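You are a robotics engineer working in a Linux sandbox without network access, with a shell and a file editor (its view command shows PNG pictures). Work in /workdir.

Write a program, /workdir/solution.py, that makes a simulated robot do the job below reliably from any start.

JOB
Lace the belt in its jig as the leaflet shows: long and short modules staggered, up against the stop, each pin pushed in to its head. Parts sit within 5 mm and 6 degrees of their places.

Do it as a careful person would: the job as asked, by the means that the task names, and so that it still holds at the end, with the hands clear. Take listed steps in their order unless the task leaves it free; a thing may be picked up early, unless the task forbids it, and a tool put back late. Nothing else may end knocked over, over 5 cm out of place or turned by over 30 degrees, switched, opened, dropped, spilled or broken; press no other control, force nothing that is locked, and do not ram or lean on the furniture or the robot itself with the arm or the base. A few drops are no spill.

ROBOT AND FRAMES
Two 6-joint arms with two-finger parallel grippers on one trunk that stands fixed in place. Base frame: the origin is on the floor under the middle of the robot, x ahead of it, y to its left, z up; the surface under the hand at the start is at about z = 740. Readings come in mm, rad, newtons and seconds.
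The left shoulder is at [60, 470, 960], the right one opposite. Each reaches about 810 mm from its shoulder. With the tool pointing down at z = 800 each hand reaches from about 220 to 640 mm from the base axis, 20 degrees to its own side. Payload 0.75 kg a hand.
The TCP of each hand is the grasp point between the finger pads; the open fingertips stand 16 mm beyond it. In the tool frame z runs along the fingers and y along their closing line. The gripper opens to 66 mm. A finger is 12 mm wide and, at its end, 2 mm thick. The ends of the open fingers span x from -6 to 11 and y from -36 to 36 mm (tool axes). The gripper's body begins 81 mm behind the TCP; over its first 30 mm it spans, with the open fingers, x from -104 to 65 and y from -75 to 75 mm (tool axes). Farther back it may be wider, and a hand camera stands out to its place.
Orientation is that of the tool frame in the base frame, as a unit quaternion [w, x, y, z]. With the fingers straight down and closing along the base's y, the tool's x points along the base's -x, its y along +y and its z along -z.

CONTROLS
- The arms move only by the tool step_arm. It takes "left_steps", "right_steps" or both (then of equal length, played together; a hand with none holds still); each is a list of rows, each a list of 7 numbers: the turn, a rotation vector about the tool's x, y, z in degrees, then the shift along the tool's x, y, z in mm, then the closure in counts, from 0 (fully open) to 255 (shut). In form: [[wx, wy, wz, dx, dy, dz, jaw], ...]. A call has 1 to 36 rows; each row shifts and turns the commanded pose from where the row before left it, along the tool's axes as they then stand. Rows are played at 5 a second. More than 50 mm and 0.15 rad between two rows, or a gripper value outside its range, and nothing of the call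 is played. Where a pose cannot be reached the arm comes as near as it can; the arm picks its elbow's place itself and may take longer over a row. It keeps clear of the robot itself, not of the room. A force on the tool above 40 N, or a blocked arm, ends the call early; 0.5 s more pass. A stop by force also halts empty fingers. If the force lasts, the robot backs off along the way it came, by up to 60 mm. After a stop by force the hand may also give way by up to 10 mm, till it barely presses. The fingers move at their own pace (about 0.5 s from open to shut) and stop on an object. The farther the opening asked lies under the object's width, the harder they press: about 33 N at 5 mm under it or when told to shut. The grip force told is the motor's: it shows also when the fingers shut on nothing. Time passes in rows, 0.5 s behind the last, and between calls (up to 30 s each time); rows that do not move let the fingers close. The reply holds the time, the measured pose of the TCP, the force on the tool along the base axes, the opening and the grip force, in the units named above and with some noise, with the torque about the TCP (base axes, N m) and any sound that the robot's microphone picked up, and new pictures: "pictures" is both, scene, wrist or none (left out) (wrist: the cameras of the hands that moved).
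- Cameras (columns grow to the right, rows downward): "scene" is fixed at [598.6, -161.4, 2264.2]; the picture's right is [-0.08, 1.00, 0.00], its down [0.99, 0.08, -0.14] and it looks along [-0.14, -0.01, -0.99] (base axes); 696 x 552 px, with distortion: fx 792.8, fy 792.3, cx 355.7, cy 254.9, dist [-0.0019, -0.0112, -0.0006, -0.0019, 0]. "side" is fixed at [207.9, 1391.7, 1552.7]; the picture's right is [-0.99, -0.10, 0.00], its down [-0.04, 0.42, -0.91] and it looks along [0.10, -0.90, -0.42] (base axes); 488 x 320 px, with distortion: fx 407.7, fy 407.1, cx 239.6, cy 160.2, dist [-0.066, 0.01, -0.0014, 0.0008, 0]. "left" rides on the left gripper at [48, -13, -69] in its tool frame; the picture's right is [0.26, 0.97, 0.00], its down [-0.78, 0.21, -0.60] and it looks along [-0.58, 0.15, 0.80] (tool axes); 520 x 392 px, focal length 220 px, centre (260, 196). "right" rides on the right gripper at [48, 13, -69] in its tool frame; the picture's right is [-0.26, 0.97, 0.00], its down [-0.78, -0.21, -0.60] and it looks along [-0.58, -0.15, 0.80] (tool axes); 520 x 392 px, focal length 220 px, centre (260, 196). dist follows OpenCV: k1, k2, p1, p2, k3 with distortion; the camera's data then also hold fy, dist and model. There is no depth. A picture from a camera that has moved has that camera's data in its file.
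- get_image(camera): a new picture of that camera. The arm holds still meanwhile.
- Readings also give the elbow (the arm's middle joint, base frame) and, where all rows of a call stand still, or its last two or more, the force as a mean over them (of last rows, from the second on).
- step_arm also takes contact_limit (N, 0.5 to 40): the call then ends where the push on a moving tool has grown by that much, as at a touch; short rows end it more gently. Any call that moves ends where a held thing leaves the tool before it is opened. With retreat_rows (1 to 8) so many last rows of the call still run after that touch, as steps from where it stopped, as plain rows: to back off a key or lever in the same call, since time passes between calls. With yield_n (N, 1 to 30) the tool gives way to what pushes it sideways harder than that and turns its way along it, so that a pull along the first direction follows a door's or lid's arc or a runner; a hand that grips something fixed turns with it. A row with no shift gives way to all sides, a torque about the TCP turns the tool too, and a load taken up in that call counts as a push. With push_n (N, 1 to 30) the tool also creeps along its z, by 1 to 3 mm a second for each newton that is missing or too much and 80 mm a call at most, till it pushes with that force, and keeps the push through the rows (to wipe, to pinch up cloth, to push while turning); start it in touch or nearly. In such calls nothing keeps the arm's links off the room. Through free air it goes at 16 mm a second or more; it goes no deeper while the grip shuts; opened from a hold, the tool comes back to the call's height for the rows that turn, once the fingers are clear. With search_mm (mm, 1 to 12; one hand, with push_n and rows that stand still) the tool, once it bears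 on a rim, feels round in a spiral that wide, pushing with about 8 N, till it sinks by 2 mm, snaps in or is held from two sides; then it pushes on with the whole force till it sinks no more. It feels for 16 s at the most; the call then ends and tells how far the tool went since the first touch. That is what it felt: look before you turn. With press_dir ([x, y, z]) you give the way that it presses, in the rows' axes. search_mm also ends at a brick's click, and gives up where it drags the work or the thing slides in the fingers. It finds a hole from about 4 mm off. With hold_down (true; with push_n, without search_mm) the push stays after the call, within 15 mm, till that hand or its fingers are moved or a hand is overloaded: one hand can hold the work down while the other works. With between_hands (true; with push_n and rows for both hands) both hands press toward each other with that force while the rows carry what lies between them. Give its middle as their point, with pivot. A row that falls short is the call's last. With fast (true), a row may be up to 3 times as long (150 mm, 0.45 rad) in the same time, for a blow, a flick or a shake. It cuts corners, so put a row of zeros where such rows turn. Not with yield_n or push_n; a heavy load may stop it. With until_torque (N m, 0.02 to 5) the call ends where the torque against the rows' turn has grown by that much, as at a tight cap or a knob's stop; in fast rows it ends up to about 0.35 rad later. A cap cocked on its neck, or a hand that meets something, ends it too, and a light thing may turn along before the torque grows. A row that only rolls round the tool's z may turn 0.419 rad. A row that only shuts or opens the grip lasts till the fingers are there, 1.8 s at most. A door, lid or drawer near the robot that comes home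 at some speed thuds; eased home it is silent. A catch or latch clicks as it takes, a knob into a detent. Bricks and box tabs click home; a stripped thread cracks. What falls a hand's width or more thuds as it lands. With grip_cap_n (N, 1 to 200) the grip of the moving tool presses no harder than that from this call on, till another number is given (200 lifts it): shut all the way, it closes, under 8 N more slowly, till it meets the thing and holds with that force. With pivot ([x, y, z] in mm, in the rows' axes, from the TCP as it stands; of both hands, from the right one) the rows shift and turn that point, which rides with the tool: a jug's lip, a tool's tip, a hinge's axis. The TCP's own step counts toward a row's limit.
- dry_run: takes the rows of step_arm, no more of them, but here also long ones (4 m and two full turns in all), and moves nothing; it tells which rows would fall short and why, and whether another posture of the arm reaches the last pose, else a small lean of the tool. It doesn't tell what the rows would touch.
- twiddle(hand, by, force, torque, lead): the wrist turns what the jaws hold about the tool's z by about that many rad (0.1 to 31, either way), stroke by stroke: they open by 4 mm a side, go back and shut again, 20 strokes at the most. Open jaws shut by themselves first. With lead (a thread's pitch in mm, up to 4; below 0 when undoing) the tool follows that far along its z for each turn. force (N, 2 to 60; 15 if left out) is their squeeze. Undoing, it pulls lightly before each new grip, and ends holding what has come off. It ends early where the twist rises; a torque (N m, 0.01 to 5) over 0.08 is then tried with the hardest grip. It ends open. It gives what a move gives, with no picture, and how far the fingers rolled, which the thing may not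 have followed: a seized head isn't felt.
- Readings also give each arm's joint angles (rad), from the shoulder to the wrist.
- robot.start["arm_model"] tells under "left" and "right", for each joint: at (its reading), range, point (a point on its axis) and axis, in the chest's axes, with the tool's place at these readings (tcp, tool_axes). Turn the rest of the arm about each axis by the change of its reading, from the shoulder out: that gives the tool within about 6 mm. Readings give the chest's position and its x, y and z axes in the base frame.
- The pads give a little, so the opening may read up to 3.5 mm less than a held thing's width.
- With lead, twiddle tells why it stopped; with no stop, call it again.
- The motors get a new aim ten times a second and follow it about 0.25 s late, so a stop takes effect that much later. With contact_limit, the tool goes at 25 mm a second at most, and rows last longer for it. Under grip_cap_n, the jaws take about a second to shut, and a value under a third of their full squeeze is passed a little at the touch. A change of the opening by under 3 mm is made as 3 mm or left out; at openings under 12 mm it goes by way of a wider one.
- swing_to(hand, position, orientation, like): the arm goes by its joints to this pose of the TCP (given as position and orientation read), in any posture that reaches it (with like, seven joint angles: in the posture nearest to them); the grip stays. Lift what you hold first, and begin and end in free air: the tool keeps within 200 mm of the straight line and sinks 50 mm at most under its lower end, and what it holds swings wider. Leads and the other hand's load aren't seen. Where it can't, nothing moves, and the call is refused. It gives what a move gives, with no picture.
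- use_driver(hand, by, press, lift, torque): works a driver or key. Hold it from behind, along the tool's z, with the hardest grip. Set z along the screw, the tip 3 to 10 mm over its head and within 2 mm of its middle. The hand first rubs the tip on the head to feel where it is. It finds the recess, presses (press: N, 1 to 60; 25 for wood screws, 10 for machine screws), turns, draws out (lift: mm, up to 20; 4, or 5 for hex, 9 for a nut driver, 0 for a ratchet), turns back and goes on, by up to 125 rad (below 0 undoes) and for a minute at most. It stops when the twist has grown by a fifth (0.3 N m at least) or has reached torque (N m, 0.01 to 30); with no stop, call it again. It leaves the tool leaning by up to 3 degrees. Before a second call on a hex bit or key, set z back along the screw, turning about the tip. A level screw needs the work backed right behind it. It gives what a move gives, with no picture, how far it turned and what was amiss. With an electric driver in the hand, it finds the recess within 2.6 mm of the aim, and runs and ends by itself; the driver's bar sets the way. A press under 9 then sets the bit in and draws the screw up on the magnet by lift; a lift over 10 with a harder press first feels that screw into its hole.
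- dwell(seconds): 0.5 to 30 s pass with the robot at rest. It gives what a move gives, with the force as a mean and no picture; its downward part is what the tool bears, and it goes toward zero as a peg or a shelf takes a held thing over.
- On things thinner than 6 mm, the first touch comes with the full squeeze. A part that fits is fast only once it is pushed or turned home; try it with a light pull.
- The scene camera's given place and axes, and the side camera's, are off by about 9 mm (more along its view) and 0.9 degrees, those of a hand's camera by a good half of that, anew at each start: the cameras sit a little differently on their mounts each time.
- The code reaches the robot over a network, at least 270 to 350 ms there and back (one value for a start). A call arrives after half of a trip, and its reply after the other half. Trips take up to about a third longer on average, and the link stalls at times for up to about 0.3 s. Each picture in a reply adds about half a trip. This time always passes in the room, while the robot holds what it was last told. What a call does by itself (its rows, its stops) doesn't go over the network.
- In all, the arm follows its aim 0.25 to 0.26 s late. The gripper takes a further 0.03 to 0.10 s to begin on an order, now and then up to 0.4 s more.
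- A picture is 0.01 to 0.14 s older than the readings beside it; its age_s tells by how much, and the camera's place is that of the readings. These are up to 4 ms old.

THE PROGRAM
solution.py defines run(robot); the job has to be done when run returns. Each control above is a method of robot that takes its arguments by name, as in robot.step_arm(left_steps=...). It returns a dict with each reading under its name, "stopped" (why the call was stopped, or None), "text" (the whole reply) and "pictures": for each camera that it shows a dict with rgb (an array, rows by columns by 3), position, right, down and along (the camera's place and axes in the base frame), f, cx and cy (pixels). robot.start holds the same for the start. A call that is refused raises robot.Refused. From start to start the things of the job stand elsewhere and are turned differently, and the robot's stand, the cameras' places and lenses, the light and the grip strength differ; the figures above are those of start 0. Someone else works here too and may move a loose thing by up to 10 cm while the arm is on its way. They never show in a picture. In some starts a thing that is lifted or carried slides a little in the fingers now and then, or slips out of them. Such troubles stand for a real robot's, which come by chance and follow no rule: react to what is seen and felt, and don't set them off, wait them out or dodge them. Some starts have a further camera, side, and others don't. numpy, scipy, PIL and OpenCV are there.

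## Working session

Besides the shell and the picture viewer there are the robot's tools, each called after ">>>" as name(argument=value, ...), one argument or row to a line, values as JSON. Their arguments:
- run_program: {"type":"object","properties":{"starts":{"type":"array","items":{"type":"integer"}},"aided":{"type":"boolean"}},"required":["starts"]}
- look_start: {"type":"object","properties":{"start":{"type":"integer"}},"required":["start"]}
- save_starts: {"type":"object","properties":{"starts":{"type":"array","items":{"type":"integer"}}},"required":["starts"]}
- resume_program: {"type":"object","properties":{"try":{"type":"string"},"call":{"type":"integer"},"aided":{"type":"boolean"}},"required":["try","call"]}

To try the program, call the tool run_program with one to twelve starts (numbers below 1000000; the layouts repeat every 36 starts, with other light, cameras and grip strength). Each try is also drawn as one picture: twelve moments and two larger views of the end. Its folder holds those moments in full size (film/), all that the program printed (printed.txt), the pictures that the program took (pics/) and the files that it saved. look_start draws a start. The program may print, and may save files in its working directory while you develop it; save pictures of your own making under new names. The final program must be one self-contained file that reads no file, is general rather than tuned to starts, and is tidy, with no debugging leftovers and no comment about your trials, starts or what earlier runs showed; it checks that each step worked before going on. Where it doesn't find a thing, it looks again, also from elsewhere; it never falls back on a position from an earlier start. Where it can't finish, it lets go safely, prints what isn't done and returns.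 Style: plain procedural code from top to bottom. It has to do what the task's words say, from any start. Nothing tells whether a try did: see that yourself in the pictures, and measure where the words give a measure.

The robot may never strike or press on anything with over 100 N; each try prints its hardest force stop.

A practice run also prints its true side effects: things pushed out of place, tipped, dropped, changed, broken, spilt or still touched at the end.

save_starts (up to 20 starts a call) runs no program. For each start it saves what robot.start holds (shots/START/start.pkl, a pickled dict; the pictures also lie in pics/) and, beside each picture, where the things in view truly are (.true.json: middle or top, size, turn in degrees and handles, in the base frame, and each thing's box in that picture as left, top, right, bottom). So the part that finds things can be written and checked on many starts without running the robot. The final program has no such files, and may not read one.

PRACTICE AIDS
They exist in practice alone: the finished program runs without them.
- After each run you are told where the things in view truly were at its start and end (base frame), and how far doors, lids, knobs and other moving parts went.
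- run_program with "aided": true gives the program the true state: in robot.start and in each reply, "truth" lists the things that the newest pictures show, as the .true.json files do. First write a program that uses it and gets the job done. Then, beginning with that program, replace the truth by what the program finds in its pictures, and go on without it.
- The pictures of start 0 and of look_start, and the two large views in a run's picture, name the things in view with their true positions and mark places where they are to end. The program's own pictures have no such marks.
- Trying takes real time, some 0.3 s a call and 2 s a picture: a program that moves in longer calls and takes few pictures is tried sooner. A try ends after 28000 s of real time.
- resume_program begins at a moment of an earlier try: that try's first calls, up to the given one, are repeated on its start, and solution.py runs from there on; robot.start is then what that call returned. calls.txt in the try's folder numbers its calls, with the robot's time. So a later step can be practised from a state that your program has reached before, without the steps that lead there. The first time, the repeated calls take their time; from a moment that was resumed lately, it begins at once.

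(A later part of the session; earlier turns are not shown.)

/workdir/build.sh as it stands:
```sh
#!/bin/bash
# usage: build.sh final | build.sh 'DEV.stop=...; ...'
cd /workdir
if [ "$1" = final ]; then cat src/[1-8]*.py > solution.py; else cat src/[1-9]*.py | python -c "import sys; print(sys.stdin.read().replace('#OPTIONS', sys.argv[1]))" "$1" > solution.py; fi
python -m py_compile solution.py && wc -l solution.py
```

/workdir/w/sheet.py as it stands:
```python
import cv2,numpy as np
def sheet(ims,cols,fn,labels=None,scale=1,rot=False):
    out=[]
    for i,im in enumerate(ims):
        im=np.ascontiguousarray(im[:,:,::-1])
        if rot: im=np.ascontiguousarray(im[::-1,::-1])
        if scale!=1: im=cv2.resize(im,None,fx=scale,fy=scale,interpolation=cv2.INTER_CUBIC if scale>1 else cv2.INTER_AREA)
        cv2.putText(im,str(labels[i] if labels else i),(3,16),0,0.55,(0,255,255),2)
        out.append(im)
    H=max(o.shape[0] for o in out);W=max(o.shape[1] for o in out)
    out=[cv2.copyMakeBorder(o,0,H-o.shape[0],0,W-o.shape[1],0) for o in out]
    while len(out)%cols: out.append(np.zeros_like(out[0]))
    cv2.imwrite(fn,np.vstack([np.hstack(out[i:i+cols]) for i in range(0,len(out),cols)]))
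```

>>> run_program(
  starts=[19,29],
  aided=true,
)

```text
start 19: the program ran to its end; ended at 198 s after 55 calls; force stops 0; side effects: none; picture: runs/023_start19/film.png
truly, at the start (base frame, mm): long belt module middle [279.0, 216.0, 747.0], turned -104.0 degrees; short belt module middle [241.0, 94.0, 747.0], turned -86.0 degrees; long belt module middle [249.0, -11.0, 747.0], turned -96.0 degrees; short belt module middle [362.0, 228.0, 747.0], turned -93.0 degrees; hinge pin middle [369.0, -532.0, 759.0], turned -123.0 degrees; long belt module middle [370.0, 122.0, 747.0], turned 95.0 degrees; short belt module middle [413.0, -21.0, 747.0], turned -78.0 degrees; hinge pin middle [401.0, -552.0, 759.0], turned -123.0 degrees; long belt module middle [464.0, 194.0, 747.0], turned -116.0 degrees; short belt module middle [666.0, 129.0, 747.0], turned -59.0 degrees; hinge pin middle [433.0, -573.0, 759.0], turned -123.0 degrees; long belt module middle [512.0, 5.0, 747.0], turned -94.0 degrees; short belt module middle [605.0, 47.0, 747.0], turned 107.0 degrees; hinge pin middle [465.0, -594.0, 759.0], turned -123.0 degrees
truly, at the end (base frame, mm): long belt module middle [279.0, 216.0, 747.0], turned -104.0 degrees; short belt module middle [241.0, 94.0, 747.0], turned -86.0 degrees; long belt module middle [249.0, -11.0, 747.0], turned -96.0 degrees; short belt module middle [362.0, 228.0, 747.0], turned -93.0 degrees; hinge pin middle [369.0, -532.0, 759.0], turned -123.0 degrees; long belt module middle [370.0, 122.0, 747.0], turned 95.0 degrees; short belt module middle [413.0, -21.0, 747.0], turned -78.0 degrees; hinge pin middle [401.0, -552.0, 759.0], turned -123.0 degrees; long belt module middle [464.0,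 194.0, 747.0], turned -116.0 degrees; short belt module middle [623.0, 166.0, 747.0], turned -59.0 degrees; hinge pin middle [433.0, -573.0, 759.0], turned -123.0 degrees; long belt module middle [472.0, 43.0, 747.0], turned -96.0 degrees; short belt module middle [567.0, 91.0, 747.0], turned 108.0 degrees; hinge pin middle [465.0, -594.0, 759.0], turned -123.0 degrees; pin rest middle [418.0, -560.0, 750.0], turned -123.0 degrees; belt leaflet middle [737.0, -260.0, 873.0], turned -79.0 degrees
NOTES
  c22 drag short 4 [ 658.6  138.1  740. ]
  c36 dragged True [ 615.1  172.7  740. ] -59
  c36 drag short 5 [ 598.    53.9  740. ]
  c48 dragged True [ 559.8   98.6  740. ] -72
  c48 drag long 5 [ 505.    11.9  740. ]
  c54 trouble long 5 lies otherwise than expected
  c54 MISHAP long 5 lies otherwise than expected
  7
OUTS {}
END calls 55 pics 11 real 114s cpu 39s laid 0 laced 0 zero [ 45.9  19.2 -25.2 -60.5  16.2 -42. ] [  5.1   2.7  -1.3 -54.3  57.3  -8.8]

start 29: the program ran to its end; ended at 176 s after 51 calls; force stops 0; side effects: none; picture: runs/023_start29/film.png
truly, at the start (base frame, mm): long belt module middle [270.0, 14.0, 747.0], turned -93.0 degrees; short belt module middle [282.0, -86.0, 747.0], turned -105.0 degrees; long belt module middle [289.0, -196.0, 747.0], turned -102.0 degrees; short belt module middle [372.0, 116.0, 747.0], turned 107.0 degrees; hinge pin middle [366.0, -717.0, 759.0], turned -68.0 degrees; long belt module middle [423.0, -106.0, 747.0], turned -93.0 degrees; short belt module middle [399.0, -212.0, 747.0], turned -70.0 degrees; hinge pin middle [401.0, -703.0, 759.0], turned -68.0 degrees; long belt module middle [525.0, 67.0, 747.0], turned 116.0 degrees; short belt module middle [507.0, -84.0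, 747.0], turned -111.0 degrees; hinge pin middle [436.0, -689.0, 759.0], turned -68.0 degrees; long belt module middle [506.0, -227.0, 747.0], turned 13.0 degrees; short belt module middle [684.0, -158.0, 747.0], turned 34.0 degrees; hinge pin middle [472.0, -674.0, 759.0], turned -68.0 degrees; pin rest middle [417.0, -693.0, 750.0], turned -68.0 degrees; belt leaflet middle [761.0, -431.0, 873.0], turned -86.0 degrees
truly, at the end (base frame, mm): long belt module middle [270.0, 14.0, 747.0], turned -93.0 degrees; short belt module middle [282.0, -86.0, 747.0], turned -105.0 degrees; long belt module middle [289.0, -196.0, 747.0], turned -102.0 degrees; short belt module middle [372.0, 116.0, 747.0], turned 107.0 degrees; hinge pin middle [366.0, -717.0, 759.0], turned -68.0 degrees; long belt module middle [423.0, -106.0, 747.0], turned -93.0 degrees; short belt module middle [399.0, -212.0, 747.0], turned -70.0 degrees; hinge pin middle [401.0, -703.0, 759.0], turned -68.0 degrees; long belt module middle [496.0, 106.0, 747.0], turned 115.0 degrees; short belt module middle [480.0, -33.0, 747.0], turned -110.0 degrees; hinge pin middle [436.0, -689.0, 759.0], turned -68.0 degrees; long belt module middle [506.0, -227.0, 747.0], turned 13.0 degrees; short belt module middle [684.0, -158.0, 747.0], turned 34.0 degrees; hinge pin middle [472.0, -674.0, 759.0], turned -68.0 degrees; pin rest middle [417.0, -693.0, 750.0], turned -68.0 degrees; belt leaflet middle [761.0, -431.0, 873.0], turned -86.0 degrees
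NOTES
  c18 drag short 2 [ 705.8 -144.5  740. ]
  c24 trouble short 2 lies otherwise than expected
  c24 MISHAP short 2 lies otherwise than expected
  c24 drag short 4 [518.4 -67.6 740. ]
  c39 dragged True [480.6 -21.9 740. ] -109
  c39 drag long 3 [ 524.8   80.   740. ]
  c51 dragged True [ 496.8  114.4  740. ] -64
  7
OUTS {}
END calls 51 pics 10 real 92s cpu 24s laid 0 laced 0 zero [ -2.1   9.2 -16.2  16.1  -5.9  55.5] [-13.9 -14.2  23.1  -0.4  -6.   44. ]
```

```bash
cd /workdir && ./build.sh 'DEV.verbose=2;DEV.most=1200'
```

```text
1851 solution.py
```

>>> run_program(
  starts=[14,8,33,65],
  aided=true,
)

```text
start 14: the program ran to its end; ended at 1843 s after 803 calls; force stops 0; side effects: none; picture: runs/024_start14/film.png
truly, at the start (base frame, mm): long belt module middle [347.0, 152.0, 747.0], turned -80.0 degrees; short belt module middle [327.0, 24.0, 747.0], turned 158.0 degrees; long belt module middle [322.0, -134.0, 747.0], turned -102.0 degrees; short belt module middle [511.0, 136.0, 747.0], turned -102.0 degrees; hinge pin middle [343.0, -571.0, 759.0], turned -114.0 degrees; long belt module middle [431.0, 14.0, 747.0], turned -76.0 degrees; short belt module middle [436.0, -118.0, 747.0], turned 76.0 degrees; hinge pin middle [378.0, -586.0, 759.0], turned -114.0 degrees; long belt module middle [648.0, 61.0, 747.0], turned 29.0 degrees; short belt module middle [540.0, 56.0, 747.0], turned -96.0 degrees; hinge pin middle [413.0, -601.0, 759.0], turned -114.0 degrees; long belt module middle [522.0, -88.0, 747.0], turned -94.0 degrees; short belt module middle [614.0, -92.0, 747.0], turned -32.0 degrees; hinge pin middle [448.0, -617.0, 759.0], turned -114.0 degrees
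truly, at the end (base frame, mm): long belt module middle [442.0, -299.0, 765.0], turned -90.0 degrees; short belt module middle [517.0, -224.0, 765.0], turned 90.0 degrees; long belt module middle [554.0, -249.0, 765.0], turned 90.0 degrees; short belt module middle [404.0, -324.0, 765.0], turned -89.0 degrees; hinge pin middle [422.0, -276.0, 764.0], turned -90.0 degrees; long belt module middle [479.0, -249.0, 765.0], turned -90.0 degrees; short belt module middle [554.0, -324.0, 765.0], turned -90.0 degrees; hinge pin middle [460.0, -276.0, 764.0], turned -90.0 degrees; long belt module middle [403.0, -249.0, 765.0], turned -90.0 degrees; short belt module middle [441.0, -224.0, 765.0], turned -90.0 degrees; hinge pin middle [498.0, -276.0, 764.0], turned -90.0 degrees; long belt module middle [517.0, -299.0, 765.0], turned -90.0 degrees; short belt module middle [479.0, -324.0, 765.0], turned -90.0 degrees; hinge pin middle [536.0, -276.0, 764.0], turned -90.0 degrees; pin rest middle [398.0, -591.0, 750.0], turned -114.0 degrees
NOTES
  c165 LAG 43.5 to go
  c179 LAG 13.0 to go
  c299 LAG 12.5 to go
  c301 MISHAP pin 3 does not enter its hinge
  c375 LAG 33.5 to go
  c541 LAG 52.0 to go
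  c550 LAG 52.0 to go
  c555 tamp (3, 0) [ 0.   0.3  0.2 -0.1 -0.  -0.3]
  c564 tamp (3, 1) [-0.  -0.1  0.2 -0.1  0.   0.6]
  c584 LAG 7.9 to go
  c636 MISHAP the right arm was stopped (stopped in row 7 (right hand): the held thing left the tool; the comman
  c766 LAG 17.3 to go
  12
OUTS {0: [108.8, 94.6, 53.6, 3.6, 4.0], 1: [105.0, 82.6, 45.0, 3.6, 3.8], 2: [105.4, 99.6, 94.8, 94.6, 51.0, 3.8, 4.0], 3: [105.4, 64.8, 3.8, 3.6]}
END calls 803 pics 198 real 1039s cpu 80s laid 10 laced 4 zero [ 24.2   0.6  -0.1 -40.2  19.9  46.4] [ 18.4  -7.6  13.2 -33.   18.8  -3. ]

start 8: the program ran to its end; ended at 1392 s after 628 calls; force stops 0; side effects: none; picture: runs/024_start8/film.png
truly, at the start (base frame, mm): long belt module middle [264.0, 39.0, 747.0], turned -95.0 degrees; short belt module middle [302.0, -80.0, 747.0], turned -113.0 degrees; long belt module middle [258.0, -207.0, 747.0], turned -88.0 degrees; short belt module middle [460.0, 53.0, 747.0], turned -123.0 degrees; hinge pin middle [251.0, -735.0, 759.0], turned -110.0 degrees; long belt module middle [400.0, -70.0, 747.0], turned -87.0 degrees; short belt module middle [330.0, -214.0, 747.0], turned -171.0 degrees; hinge pin middle [286.0, -748.0, 759.0], turned -110.0 degrees; long belt module middle [596.0, 15.0, 747.0], turned -125.0 degrees; short belt module middle [489.0, -89.0, 747.0], turned -58.0 degrees; hinge pin middle [322.0, -761.0, 759.0], turned -110.0 degrees; long belt module middle [459.0, -185.0, 747.0], turned 177.0 degrees; short belt module middle [589.0, -213.0, 747.0], turned -22.0 degrees; hinge pin middle [358.0, -774.0, 759.0], turned -110.0 degrees; belt leaflet middle [753.0, -320.0, 873.0], turned -91.0 degrees
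truly, at the end (base frame, mm): long belt module middle [391.0, -399.0, 765.0], turned 90.0 degrees; short belt module middle [466.0, -324.0, 765.0], turned 90.0 degrees; long belt module middle [504.0, -349.0, 765.0], turned 90.0 degrees; short belt module middle [353.0, -424.0, 765.0], turned -89.0 degrees; hinge pin middle [372.0, -376.0, 764.0], turned -90.0 degrees; long belt module middle [429.0, -350.0, 765.0], turned 90.0 degrees; short belt module middle [504.0, -424.0, 765.0], turned -90.0 degrees; hinge pin middle [410.0, -377.0, 764.0], turned -90.0 degrees; long belt module middle [353.0, -349.0, 765.0], turned -90.0 degrees; short belt module middle [429.0, -424.0, 765.0], turned -90.0 degrees; hinge pin middle [448.0, -377.0, 764.0], turned -90.0 degrees; long belt module middle [467.0, -399.0, 765.0], turned -90.0 degrees; short belt module middle [391.0, -325.0, 765.0], turned -90.0 degrees; hinge pin middle [485.0, -377.0, 764.0], turned -90.0 degrees; pin rest middle [305.0, -751.0, 750.0], turned -110.0 degrees; belt leaflet middle [753.0, -320.0, 873.0], turned -91.0 degrees
NOTES
  c260 LAG 15.7 to go
  c266 LAG 16.6 to go
  c288 LAG 24.1 to go
  c410 LAG 40.8 to go
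  c591 LAG 5.1 to go
  5
OUTS {0: [104.8, 52.2, 3.8, 4.0], 1: [103.6, 70.4, 3.8, 4.4], 2: [103.2, 86.8, 42.2, 3.8, 4.0], 3: [103.2, 51.0, 3.6, 4.0]}
END calls 628 pics 155 real 824s cpu 54s laid 10 laced 4 zero [-29.8  -2.5   0.4  12.9 -20.5 -13.1] [ -10.4   59.  -123.1   30.8   27.3  -40.5]

start 33: the program ran to its end; ended at 1723 s after 768 calls; force stops 0; side effects: none; picture: runs/024_start33/film.png
truly, at the start (base frame, mm): long belt module middle [300.0, 332.0, 747.0], turned 124.0 degrees; short belt module middle [347.0, 234.0, 747.0], turned 91.0 degrees; long belt module middle [255.0, 42.0, 747.0], turned -80.0 degrees; short belt module middle [437.0, 293.0, 747.0], turned 105.0 degrees; hinge pin middle [418.0, -596.0, 759.0], turned -52.0 degrees; long belt module middle [377.0, 133.0, 747.0], turned -72.0 degrees; short belt module middle [334.0, 3.0, 747.0], turned -92.0 degrees; hinge pin middle [448.0, -573.0, 759.0], turned -52.0 degrees; long belt module middle [543.0, 218.0, 747.0], turned 94.0 degrees; short belt module middle [515.0, 108.0, 747.0], turned -69.0 degrees; hinge pin middle [479.0, -550.0, 759.0], turned -52.0 degrees; long belt module middle [505.0, 16.0, 747.0], turned 173.0 degrees; short belt module middle [647.0, 89.0, 747.0], turned -57.0 degrees; hinge pin middle [509.0, -526.0, 759.0], turned -52.0 degrees; pin rest middle [461.0, -559.0, 750.0], turned -52.0 degrees; roll middle [340.0, -980.0, 750.0], turned -40.0 degrees
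truly, at the end (base frame, mm): long belt module middle [392.0, -199.0, 765.0], turned 90.0 degrees; short belt module middle [429.0, -224.0, 765.0], turned 90.0 degrees; long belt module middle [504.0, -149.0, 765.0], turned 90.0 degrees; short belt module middle [353.0, -224.0, 765.0], turned 90.0 degrees; hinge pin middle [372.0, -176.0, 764.0], turned -90.0 degrees; long belt module middle [429.0, -149.0, 765.0], turned -90.0 degrees; short belt module middle [504.0, -224.0, 765.0], turned 90.0 degrees; hinge pin middle [411.0, -176.0, 764.0], turned -90.0 degrees; long belt module middle [353.0, -149.0, 765.0], turned 90.0 degrees; short belt module middle [467.0, -124.0, 765.0], turned -90.0 degrees; hinge pin middle [448.0, -177.0, 764.0], turned -90.0 degrees; long belt module middle [467.0, -199.0, 765.0], turned 90.0 degrees; short belt module middle [391.0, -124.0, 765.0], turned -90.0 degrees; hinge pin middle [486.0, -177.0, 764.0], turned -90.0 degrees; pin rest middle [462.0, -559.0, 750.0], turned -52.0 degrees
NOTES
  c216 LAG 41.7 to go
  c228 LAG 8.8 to go
  c545 LAG 42.1 to go
  c721 LAG 32.5 to go
  4
OUTS {0: [109.0, 94.4, 51.4, 3.8, 4.4], 1: [105.6, 52.8, 3.8, 4.6], 2: [107.2, 94.4, 44.6, 3.8, 4.0], 3: [105.6, 82.2, 43.8, 3.6, 3.8]}
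END calls 768 pics 189 real 962s cpu 63s laid 10 laced 4 zero [-34.7  -2.2  -4.2  78.   12.    7.4] [  1.2   9.  -13.1 -24.3   8.9 -89.6]

start 65: the program ran to its end; ended at 1516 s after 651 calls; force stops 0; side effects: none; picture: runs/024_start65/film.png
truly, at the start (base frame, mm): long belt module middle [270.0, 14.0, 747.0], turned -93.0 degrees; short belt module middle [282.0, -86.0, 747.0], turned -105.0 degrees; long belt module middle [289.0, -196.0, 747.0], turned -102.0 degrees; short belt module middle [372.0, 116.0, 747.0], turned 107.0 degrees; hinge pin middle [366.0, -717.0, 759.0], turned -68.0 degrees; long belt module middle [423.0, -106.0, 747.0], turned -93.0 degrees; short belt module middle [399.0, -212.0, 747.0], turned -70.0 degrees; hinge pin middle [401.0, -703.0, 759.0], turned -68.0 degrees; long belt module middle [525.0, 67.0, 747.0], turned 116.0 degrees; short belt module middle [507.0, -84.0, 747.0], turned -111.0 degrees; hinge pin middle [436.0, -689.0, 759.0], turned -68.0 degrees; long belt module middle [506.0, -227.0, 747.0], turned 13.0 degrees; short belt module middle [684.0, -158.0, 747.0], turned 34.0 degrees; hinge pin middle [472.0, -674.0, 759.0], turned -68.0 degrees; belt leaflet middle [761.0, -431.0, 873.0], turned -86.0 degrees; pin rest middle [417.0, -693.0, 750.0], turned -68.0 degrees
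truly, at the end (base frame, mm): long belt module middle [390.0, -399.0, 765.0], turned 89.0 degrees; short belt module middle [466.0, -324.0, 765.0], turned 90.0 degrees; long belt module middle [504.0, -349.0, 765.0], turned 90.0 degrees; short belt module middle [390.0, -324.0, 765.0], turned 90.0 degrees; hinge pin middle [371.0, -376.0, 764.0], turned -90.0 degrees; long belt module middle [428.0, -349.0, 765.0], turned 90.0 degrees; short belt module middle [504.0, -424.0, 765.0], turned 90.0 degrees; hinge pin middle [409.0, -377.0, 764.0], turned -90.0 degrees; long belt module middle [352.0, -349.0, 765.0], turned 90.0 degrees; short belt module middle [428.0, -424.0, 765.0], turned -90.0 degrees; hinge pin middle [447.0, -378.0, 764.0], turned -90.0 degrees; long belt module middle [466.0, -399.0, 765.0], turned 90.0 degrees; short belt module middle [352.0, -424.0, 765.0], turned -90.0 degrees; hinge pin middle [485.0, -377.0, 764.0], turned -90.0 degrees; pin rest middle [417.0, -693.0, 750.0], turned -68.0 degrees; belt leaflet middle [761.0, -431.0, 873.0], turned -86.0 degrees
NOTES
  c25 MISHAP long 1 lies otherwise than expected
  c367 MISHAP the right arm was stopped (stopped in row 7 (right hand): the held thing left the tool; the comman
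  2
OUTS {0: [106.2, 53.6, 3.8, 3.8], 1: [106.6, 50.8, 3.6, 4.6], 2: [103.8, 51.2, 3.8, 4.0], 3: [105.0, 52.8, 4.0, 3.8]}
END calls 651 pics 159 real 916s cpu 75s laid 10 laced 4 zero [ 15.   -1.   -0.3  12.2 -11.3  66. ] [ -2.7 -20.6  34.4   2.3  -0.7  57.8]
```

View /workdir/runs/024_start14/film.png

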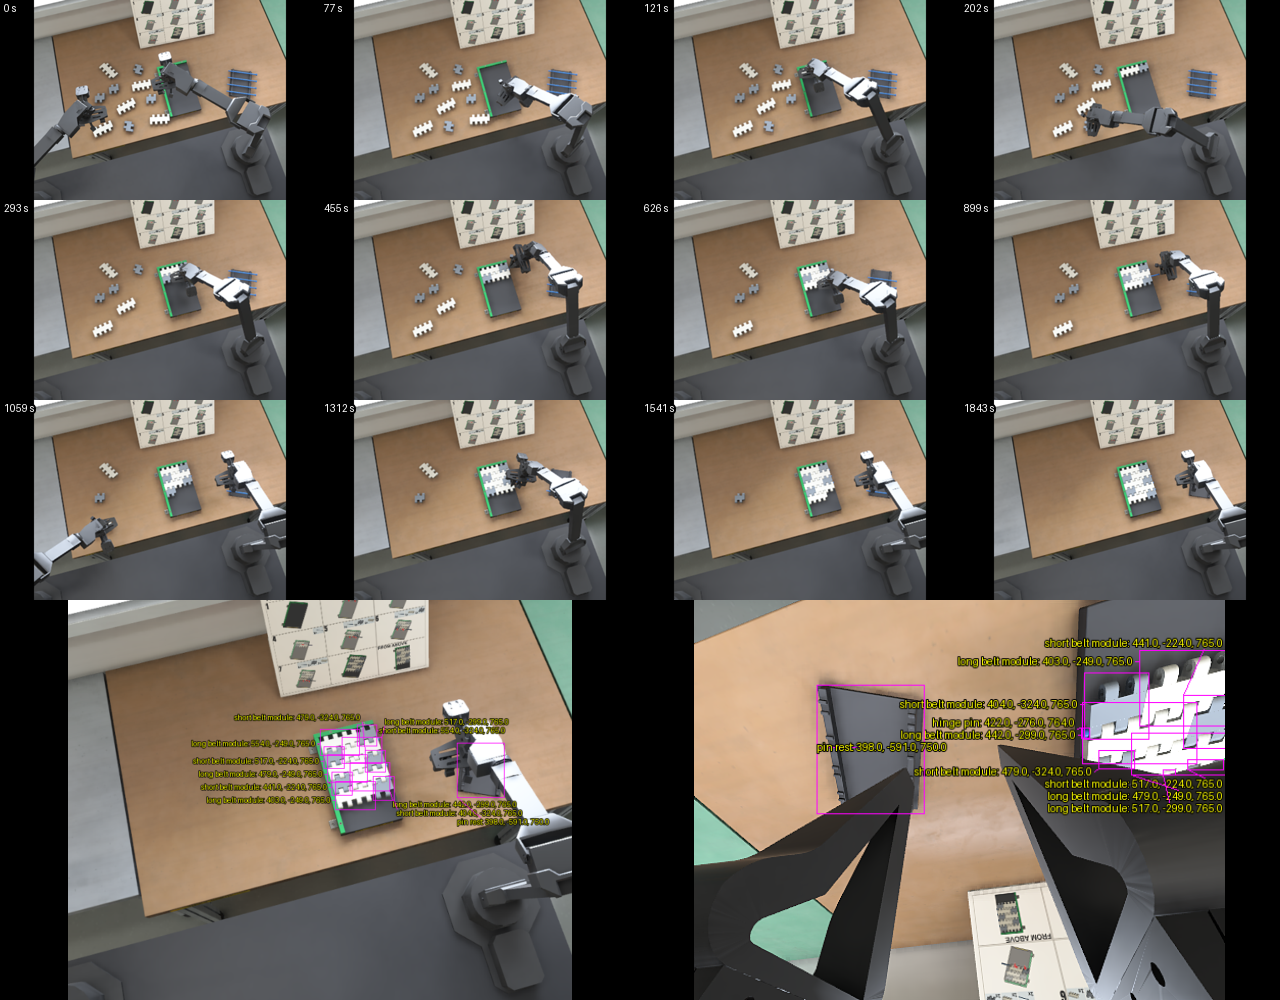

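```bash
cd /workdir && ls runs/024_start14 | grep -v state_ && awk '/== pin \(1,\)/{f=1} f{print; n++} n>95{exit}' runs/024_start14/log.txt | grep -v "drive\|settle" | cut -c1-230
```

```text
calls.txt
film
film.png
log.txt
moves.pkl
pics
printed.txt
solution.py
views.pkl
== pin (1,) call 272 t=0 cpu=36
== lay (2, 0) call 272 t=0 cpu=36
   belt 0L[-0.8  0.3  0.1] 0R[-1.4  0.4  0. ] 1L[-0.9  0.9 -0.1] 1R[-1.2  0.9 -0.1] 2L[-0.9  1.5 -0. ] 2R[-1.5  1.5 -0.1]
== lay (2, 1) call 272 t=0 cpu=36
   belt 0L[-0.8  0.3  0.1] 0R[-1.4  0.4  0. ] 1L[-0.9  0.9 -0.1] 1R[-1.2  0.9 -0.1] 2L[-0.9  1.5 -0. ] 2R[-1.5  1.5 -0.1]
  spot pin 3 True [ 409.6 -601.1  757.8    1.8    1.2 -112.8]
  look 72 c276 r locate/size_up pin 3 at [ 409.6 -601.1  757.8] -112.8 slope -1.8 o=66.0 | p3=100
  width pin 3 -1 5.0
  width pin 3 1 8.5
  look 73 c278 r locate/size_up pin 3 at [ 409.8 -600.3  756.7] -113.2 slope -0.4 o=66.0 | p3=99
  width pin 3 -1 5.5
  width pin 3 1 9.0
  take right pin 3 [ 409.8 -600.3  756.7] -113 half 0 tip [-24.4  -0.   -6.4] tilt 30 close 90
  look 74 c282 r locate/approach pin 3 at [ 409.7 -600.4  757.1] -113.2 slope -0.8 o=20.4 | p3=100
  look 75 c284 r locate/approach pin 3 at [ 409.8 -600.6  757.2] -113.1 slope -1.0 o=20.4 | p3=100
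  look 76 c289 r check_load/take pin 3 in jig [ 332.1 -134.3   47.9    0.3    2.2  -23. ] hand [-15.    0.5  -0.2] o=4.5 | p3=100
  look 77 c291 r check_load/thread pin 3 in jig [160.8 -85.1  28.5  -0.6  -1.   -0. ] hand [-15.    0.5   0.1] o=4.5 | p3=100 jig=96 s3=93
  look 78 c293 r check_load/thread pin 3 in jig [157.3 -80.    9.    0.3  -1.2  -0.3] hand [-15.1   0.5   0.3] o=4.5 | p3=100 jig=95 s3=91
  look 79 c295 r check_load/thread pin 3 in jig [152.2 -82.3   6.7  -0.1  -1.9   0.3] hand [-15.1   0.5   0.5] o=4.5 | p3=100 jig=97 s3=84
  look 80 c297 r check_load/thread pin 3 in jig [152.  -81.6   7.   -0.   -1.8   0.2] hand [-15.2   0.5   0.7] o=4.5 | p3=100 jig=97 s3=87
  LAG 12.5 to go
  look 81 c301 r check_load/thread pin 3 in jig [154.5 -80.1   8.6   0.2  -1.1   0.3] hand [-15.6   0.5   1.1] o=4.5 | p3=100 jig=95 s3=80
Mishap: pin 3 does not enter its hinge.
== pin (1,) call 304 t=701.7 cpu=39
== lay (2, 0) call 304 t=701.7 cpu=39
   belt 0L[-0.8  0.3  0.1] 0R[-1.5  0.4  0. ] 1L[-1.   0.9 -0. ] 1R[-1.2  1.   0. ] 2L[-0.9  1.5  0.1] 2R[ 1.8 -8.7  9.2]
== lay (2, 1) call 304 t=701.7 cpu=39
  take right short 3 [ 463.2 -324.1  758. ] -80 half 0 tip [  6.2 -21.3   3.5] tilt 10 close 0
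  look 82 c309 r locate/approach short 3 at [ 462.5 -323.9  758. ] -80.2 slope -0.1 o=19.6 | s3=100 jig=100 l3=93 l2=98 s1=79
  look 83 c311 r locate/approach short 3 at [ 462.4 -323.9  757.9] -80.3 slope -0.1 o=19.6 | s3=100 jig=98 l3=92 l2=92 s1=79
  look 84 c313 r locate/approach short 3 at [ 462.4 -323.8  757.9] -80.3 slope -0.1 o=19.6 | s3=100 jig=98 l3=92 l2=93
  look 85 c318 r check_load/take short 3 in jig [ 126.8 -113.    45.5   -0.7    0.2    9.2] hand [21.2 -6.2 23.1] o=10.7 | s3=68 jig=100 l3=93 l2=93 s1=84
  look 86 c320 r check_load/slide_in short 3 in jig [ 131.8 -139.1   28.     0.1   -0.    -0.3] hand [21.2 -6.2 23.1] o=10.7 | s3=98 jig=93 l2=97
  look 87 c322 r check_load/slide_in short 3 in jig [ 126.3 -123.6    3.1   -0.1    0.1    0.1] hand [21.2 -6.3 23.1] o=10.7 | s3=100 l3=89 l2=97
  look 88 c326 r check_load/slide_in short 3 in jig [ 124.  -100.8    0.7    0.1   -0.3    0. ] hand [21.2 -6.2 23. ] o=10.5 | s3=98 l3=90 l2=96
  look 89 c330 r locate/release short 3 at [ 473.1 -321.1  758. ] -89.3 slope 0.0 o=19.5 | s3=97 jig=97 l3=97 l2=93 l4=89 s1=86
   belt 0L[-0.9  0.3  0. ] 0R[-1.5  0.4  0. ] 1L[-1.1  0.9 -0.3] 1R[-1.4  0.6  0. ] 2L[-1.1  0.8 -0.1] 2R[-1.1  1.3  0.1]
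  search ['pin'] missing [0] {'pin 1': [339.0, -561.0], 'pin 2': [373.0, -573.0], 'pin 3': [486.0, -416.0]}
  look 90 c337 r locate/size_up pin 3 at [ 493.3 -417.8  759.1] -90.0 slope 0.1 o=65.5 | p3=90 jig=96 s3=93 l3=100 s2=95
  width pin 3 -1 0.0
  width pin 3 1 7.75
  look 91 c339 r locate/size_up pin 3 at [ 495.8 -427.2  744.4] -90.1 slope 1.0 o=65.5 | p3=100 jig=98 s2=98 s3=97 l3=93 l2=97
  width pin 3 -1 5.25
  width pin 3 1 8.75
  take right pin 3 [ 495.8 -427.2  744.4] -90 half 0 tip [-24.3  -0.   -2.9] tilt 20 close 90
  look 92 c343 r locate/approach pin 3 at [ 496.  -427.9  744.2] -90.2 slope 1.0 o=19.6 | p3=100 jig=100 s3=88
  look 93 c345 r locate/approach pin 3 at [ 496.  -427.9  744.2] -90.2 slope 1.1 o=19.6 | p3=100 jig=100 s3=85
  look 94 c349 r check_load/take pin 3 in jig [154.7 -75.1  29.    0.1  -1.1  -1. ] hand [-22.2  -0.3   6.4] o=4.5 | p3=97 jig=96 s3=95
  look 95 c351 r check_load/thread pin 3 in jig [162.1 -80.9  28.2   0.1  -1.3  -0.1] hand [-22.1  -0.3   6.5] o=4.5 | p3=88 jig=95 s3=87
```

```bash
cd /workdir && cat w/show.py && python w/show.py 024_start14 79,80,81,97 3 130,390,100,290 && awk '/look 94 c349/{f=1} f{print; n++} n>40{exit}' runs/024_start14/log.txt | grep -v "settle" | cut -c1-200
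```

```text
import sys,pickle,cv2,numpy as np; sys.path.insert(0,'/workdir/w')
from sheet import sheet
def views(run):
    f=open(f'/workdir/runs/{run}/views.pkl','rb');V={}
    while True:
        try: v=pickle.load(f)
        except EOFError: return V
        v['picture']['rgb']=cv2.imdecode(v['picture']['rgb'],1);V[v['n']]=v
if __name__=='__main__':
    V=views(sys.argv[1]);ns=[int(a) for a in sys.argv[2].split(',')];sc=float(sys.argv[3]) if len(sys.argv)>3 else 1.5
    crop=[int(a) for a in sys.argv[4].split(',')] if len(sys.argv)>4 else (0,520,0,392);ims=[]
    for n in ns:
        v=V[n];im=cv2.resize(v['picture']['rgb'],None,fx=sc,fy=sc,interpolation=cv2.INTER_CUBIC)
        if 'raw' not in sys.argv:
          for name,ok,U in v['marks']:
            for u in U: cv2.circle(im,(int((u[0]+.5)*sc*16-8),int((u[1]+.5)*sc*16-8)),16,(255,0,0) if ok else (255,0,255),-1,cv2.LINE_AA,4)
        ims.append(im[int(crop[2]*sc):int(crop[3]*sc),int(crop[0]*sc):int(crop[1]*sc)])
    sheet(ims,max(1,min(len(ns),int(1700//ims[0].shape[1]))),'/workdir/w/a.png',labels=ns)
  look 94 c349 r check_load/take pin 3 in jig [154.7 -75.1  29.    0.1  -1.1  -1. ] hand [-22.2  -0.3   6.4] o=4.5 | p3=97 jig=96 s3=95
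    drive c350 way [-15.6 -11.5  19.4  -7.4   2.8 -28.4] miss [-0.2  3.  -0.4  2.  -4.1 -2.4] F [1.3, 0.4, 0.4]
  look 95 c351 r check_load/thread pin 3 in jig [162.1 -80.9  28.2   0.1  -1.3  -0.1] hand [-22.1  -0.3   6.5] o=4.5 | p3=88 jig=95 s3=87
    drive c352 way [ 16.1   6.2   1.4   4.8 -11.9   9.7] miss [ 0.4 -6.   1.1 -2.6  1.5  6.6] F [-0.4, -0.2, -0.7]
  look 96 c353 r check_load/thread pin 3 in jig [157.7 -81.    9.1   0.1  -1.5  -0.3] hand [-22.1  -0.3   6.6] o=4.5 | p3=100 jig=95 s3=88
    drive c354 way [ 21.    0.    0.  -18.3  -8.3  27.4] miss [ -3.8   0.1   0.4   8.3  -1.3 -10.6] F [0.5, -0.8, -0.5]
    drive c355 way [ 3.5  0.   0.  -6.9  0.9  9.5] miss [-0.4  0.  -0.4 -1.9  3.2  2.2] F [-0.1, 0.8, -0.7]
    drive c356 way [ 0.   0.   0.   1.5 -2.3 -1.8] miss [ 0.1 -0.1  0.3 -1.4  1.2  1.8] F [0.4, 0.0, -0.3]
    drive c357 way [ 0.   0.   0.   1.5 -1.8 -1.9] miss [ 0.   0.   0.  -1.5  1.8  1.9] F [-1.0, -0.1, 0.1]
    drive c358 way [ 0.   0.   0.   1.5 -1.8 -1.9] miss [-0.3  0.  -0.8 -1.2  3.7  1.9] F [-0.2, 0.9, 0.6]
  look 97 c359 r check_load/thread pin 3 in jig [152.  -82.3   7.2  -0.1  -2.4   0. ] hand [-22.   -0.3   6.7] o=4.5 | p3=100 jig=97 s3=79
    drive c360 way [16.6  5.2 -0.3 26.3 -7.  -3.6] miss [ 2.3 -1.6  1.  -7.5 -1.2  2.1] F [-0.3, -0.2, -0.7]
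    drive c361 way [19.1  3.  -1.9 14.9 -4.9 13.1] miss [-1.1 -2.3 -2.6 -4.6  2.4 -2.8] F [0.2, -0.7, -1.5]
  look 98 c362 r thread/lace_pin pin 3 in jig [131.8 -81.    7.7   0.3  -1.4   0.2] hand [-22.   -0.3   6.7] o=4.5 | jig=91 s3=98 s2=100 l3=94
    drive c363 way [30.   5.5 -2.1 16.5 -6.9 20.8] miss [ 0.2  0.4 -2.8 -4.2  6.4  2.2] F [-0.4, 0.4, -1.4]
    drive c364 way [ 28.3   3.3  -1.7  13.5 -13.8  18.8] miss [-1.3 -1.7 -0.7 -2.7  2.9  1.7] F [0.8, -0.9, -0.7]
    drive c366 way [ 0.   2.7  0.2  1.4 -2.3 -2.3] miss [ 6.  -3.2 -0.7 -6.4  0.9  3.6] F [0.0, 0.6, -0.2]
  look 99 c368 r standing_out/g  o=40.6 | jig=96 s3=89 s2=89 l3=86 l2=96 l4=81
  out 1 105.0
    drive c370 way [  0.   40.6  -1.2  16.4 -31.4 -28.9] miss [ 4.7  0.  -6.1 -1.8  4.2  6.2] F [-1.0, -0.4, 0.6]
    drive c371 way [  0.    0.    0.  -12.4   0.2   7.9] miss [ 0.3  0.3  0.8  0.4 -2.7  0.3] F [0.8, 0.3, 0.1]
    drive c373 way [ 22.   -3.1  10.5  22.9 -15.5  -0.1] miss [-3.3 -0.3  0.8 -2.6 -0.8 -0. ] F [-0.2, -1.2, 0.0]
    drive c374 way [ 29.9  -2.1   4.2  12.5 -12.6  15.8] miss [-0.5 -3.5  5.7  0.1 -4.8  0.3] F [0.9, -0.5, -0.6]
    drive c375 way [27.3  1.8 -2.2  9.4 -8.2 16.2] miss [-22.6  -1.5   2.   -6.1   1.6 -11.1] F [-2.6, -5.3, 3.0]
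  LAG 33.5 to go
    drive c376 way [ 0.  0.  0.  0.  0.  0.] miss [-1.   0.4  0.7  4.  -0.5 -9.1] F [0.5, -1.9, 2.9]
    drive c378 way [ 0.   2.7  0.2  1.4 -2.3 -2.3] miss [ 0.6  6.5  0.9  1.1  3.1 -4.7] F [-0.2, -0.4, -0.1]
  look 100 c380 r standing_out/g  o=40.6 | jig=96 s3=88 s2=89 l3=98 l2=96 l4=81
  out 1 82.6
    drive c382 way [  0.   40.8  -1.2  17.4 -31.2 -29.9] miss [ 5.5 -5.6 -0.9  1.1 -3.6 -0.3] F [0.4, -0.3, -0.7]
    drive c383 way [  0.    3.2   0.  -13.5   0.2  12.4] miss [-0.2  1.7  1.2 -1.2  1.7 -0.6] F [-0.6, 0.5, -1.0]
    drive c384 way [-4.   0.   0.  12.   0.6 -8.4] miss [ 2.8 -1.1  1.7  2.9 -2.5 -0.5] F [1.9, -0.5, -0.5]
    drive c386 way [20.8 -0.5  2.3  7.6 -8.5 13.2] miss [-4.4 -2.   5.3  3.1 -3.6 -3.5] F [1.9, 0.0, -0.6]
    drive c387 way [28.9  0.6 -2.3  5.5 -8.2 18.8] miss [-5.6 -1.   2.6  4.6 -1.7 -5.3] F [0.0, 0.8, -0.2]
    drive c388 way [30.2  0.1 -0.8  3.6 -9.8 21. ] miss [-5.4 -0.5  0.9  2.8  0.4 -1.8] F [0.6, -1.4, 1.1]
    drive c389 way [ 30.    0.2  -0.4   4.9 -11.4  18.1] miss [-7.  -1.9  3.5  3.9  0.6 -2.4] F [0.7, 0.2, 0.7]
    drive c390 way [ 0.  0.  0.  0.  0.  0.] miss [-0.1  0.3 -0.4 -1.1  2.2 -0.6] F [0.8, 0.8, 0.2]
    drive c392 way [ 0.   2.7  0.2  1.4 -2.3 -2.3] miss [-1.4  3.4  5.1 -2.6  1.7  1.6] F [0.3, 0.1, -1.1]
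```

View /workdir/w/a.png

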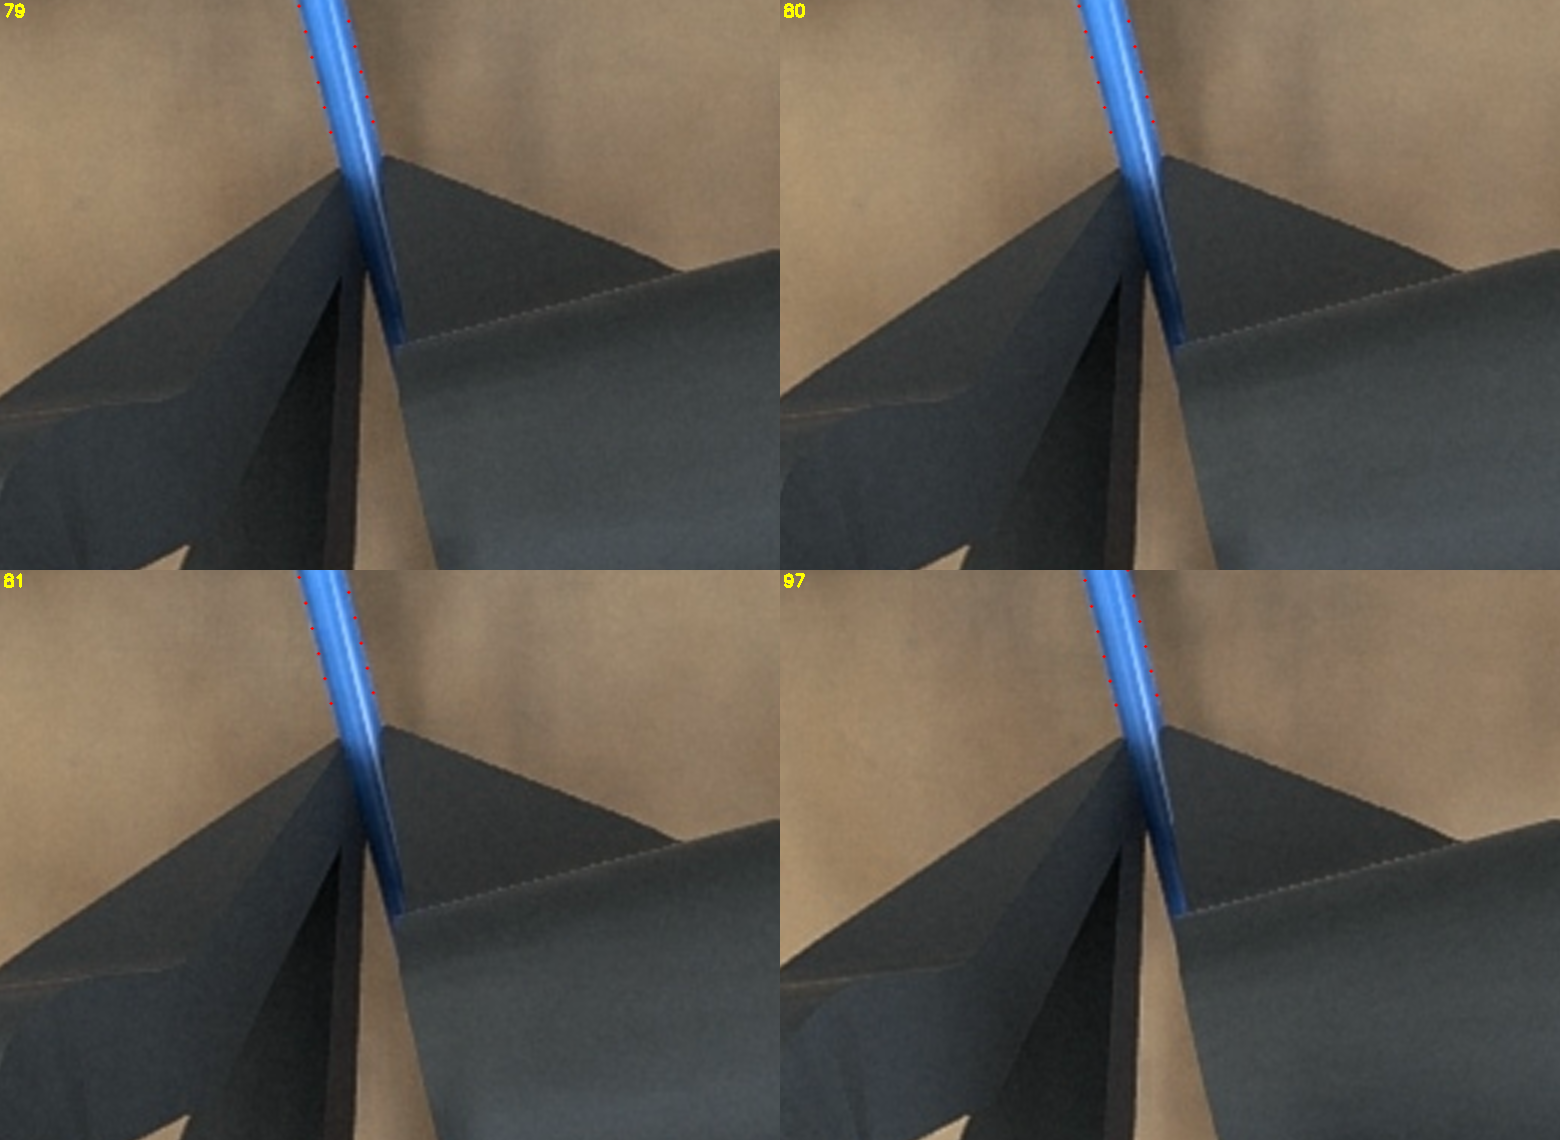

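```bash
cd /workdir && python w/show.py 024_start14 79,80,81,97 7 160,280,0,90 && awk '/look 80 c297/{f=1} f{print; n++} n>7{exit}' runs/024_start14/log.txt | grep -v "settle" | cut -c1-200
```

```text
  look 80 c297 r check_load/thread pin 3 in jig [152.  -81.6   7.   -0.   -1.8   0.2] hand [-15.2   0.5   0.7] o=4.5 | p3=100 jig=97 s3=87
    drive c298 way [ 22.7  -0.3   5.2  16.3 -11.8  10.2] miss [-8.2 -0.1 -4.7 -6.7  3.3  4.3] F [-1.2, -2.5, -1.2]
    drive c299 way [ 29.8   0.4   6.7  17.4 -12.2   7.1] miss [-26.3  -0.8  -4.8  -9.2   1.9   1.4] F [-0.6, -5.4, 0.1]
  LAG 12.5 to go
    drive c300 way [-16.1   1.3  -2.7  -4.8   7.6 -10.8] miss [ 3.8 -2.5 -4.7 -7.5  2.6  6.2] F [-0.3, 0.3, 0.2]
  look 81 c301 r check_load/thread pin 3 in jig [154.5 -80.1   8.6   0.2  -1.1   0.3] hand [-15.6   0.5   1.1] o=4.5 | p3=100 jig=95 s3=80
Mishap: pin 3 does not enter its hinge.
    drive c302 way [  0.   34.   -1.9  14.9 -26.4 -23.6] miss [ 0.3 -2.4 -5.7  3.2  4.6  0.3] F [0.3, -0.3, 0.6]
```

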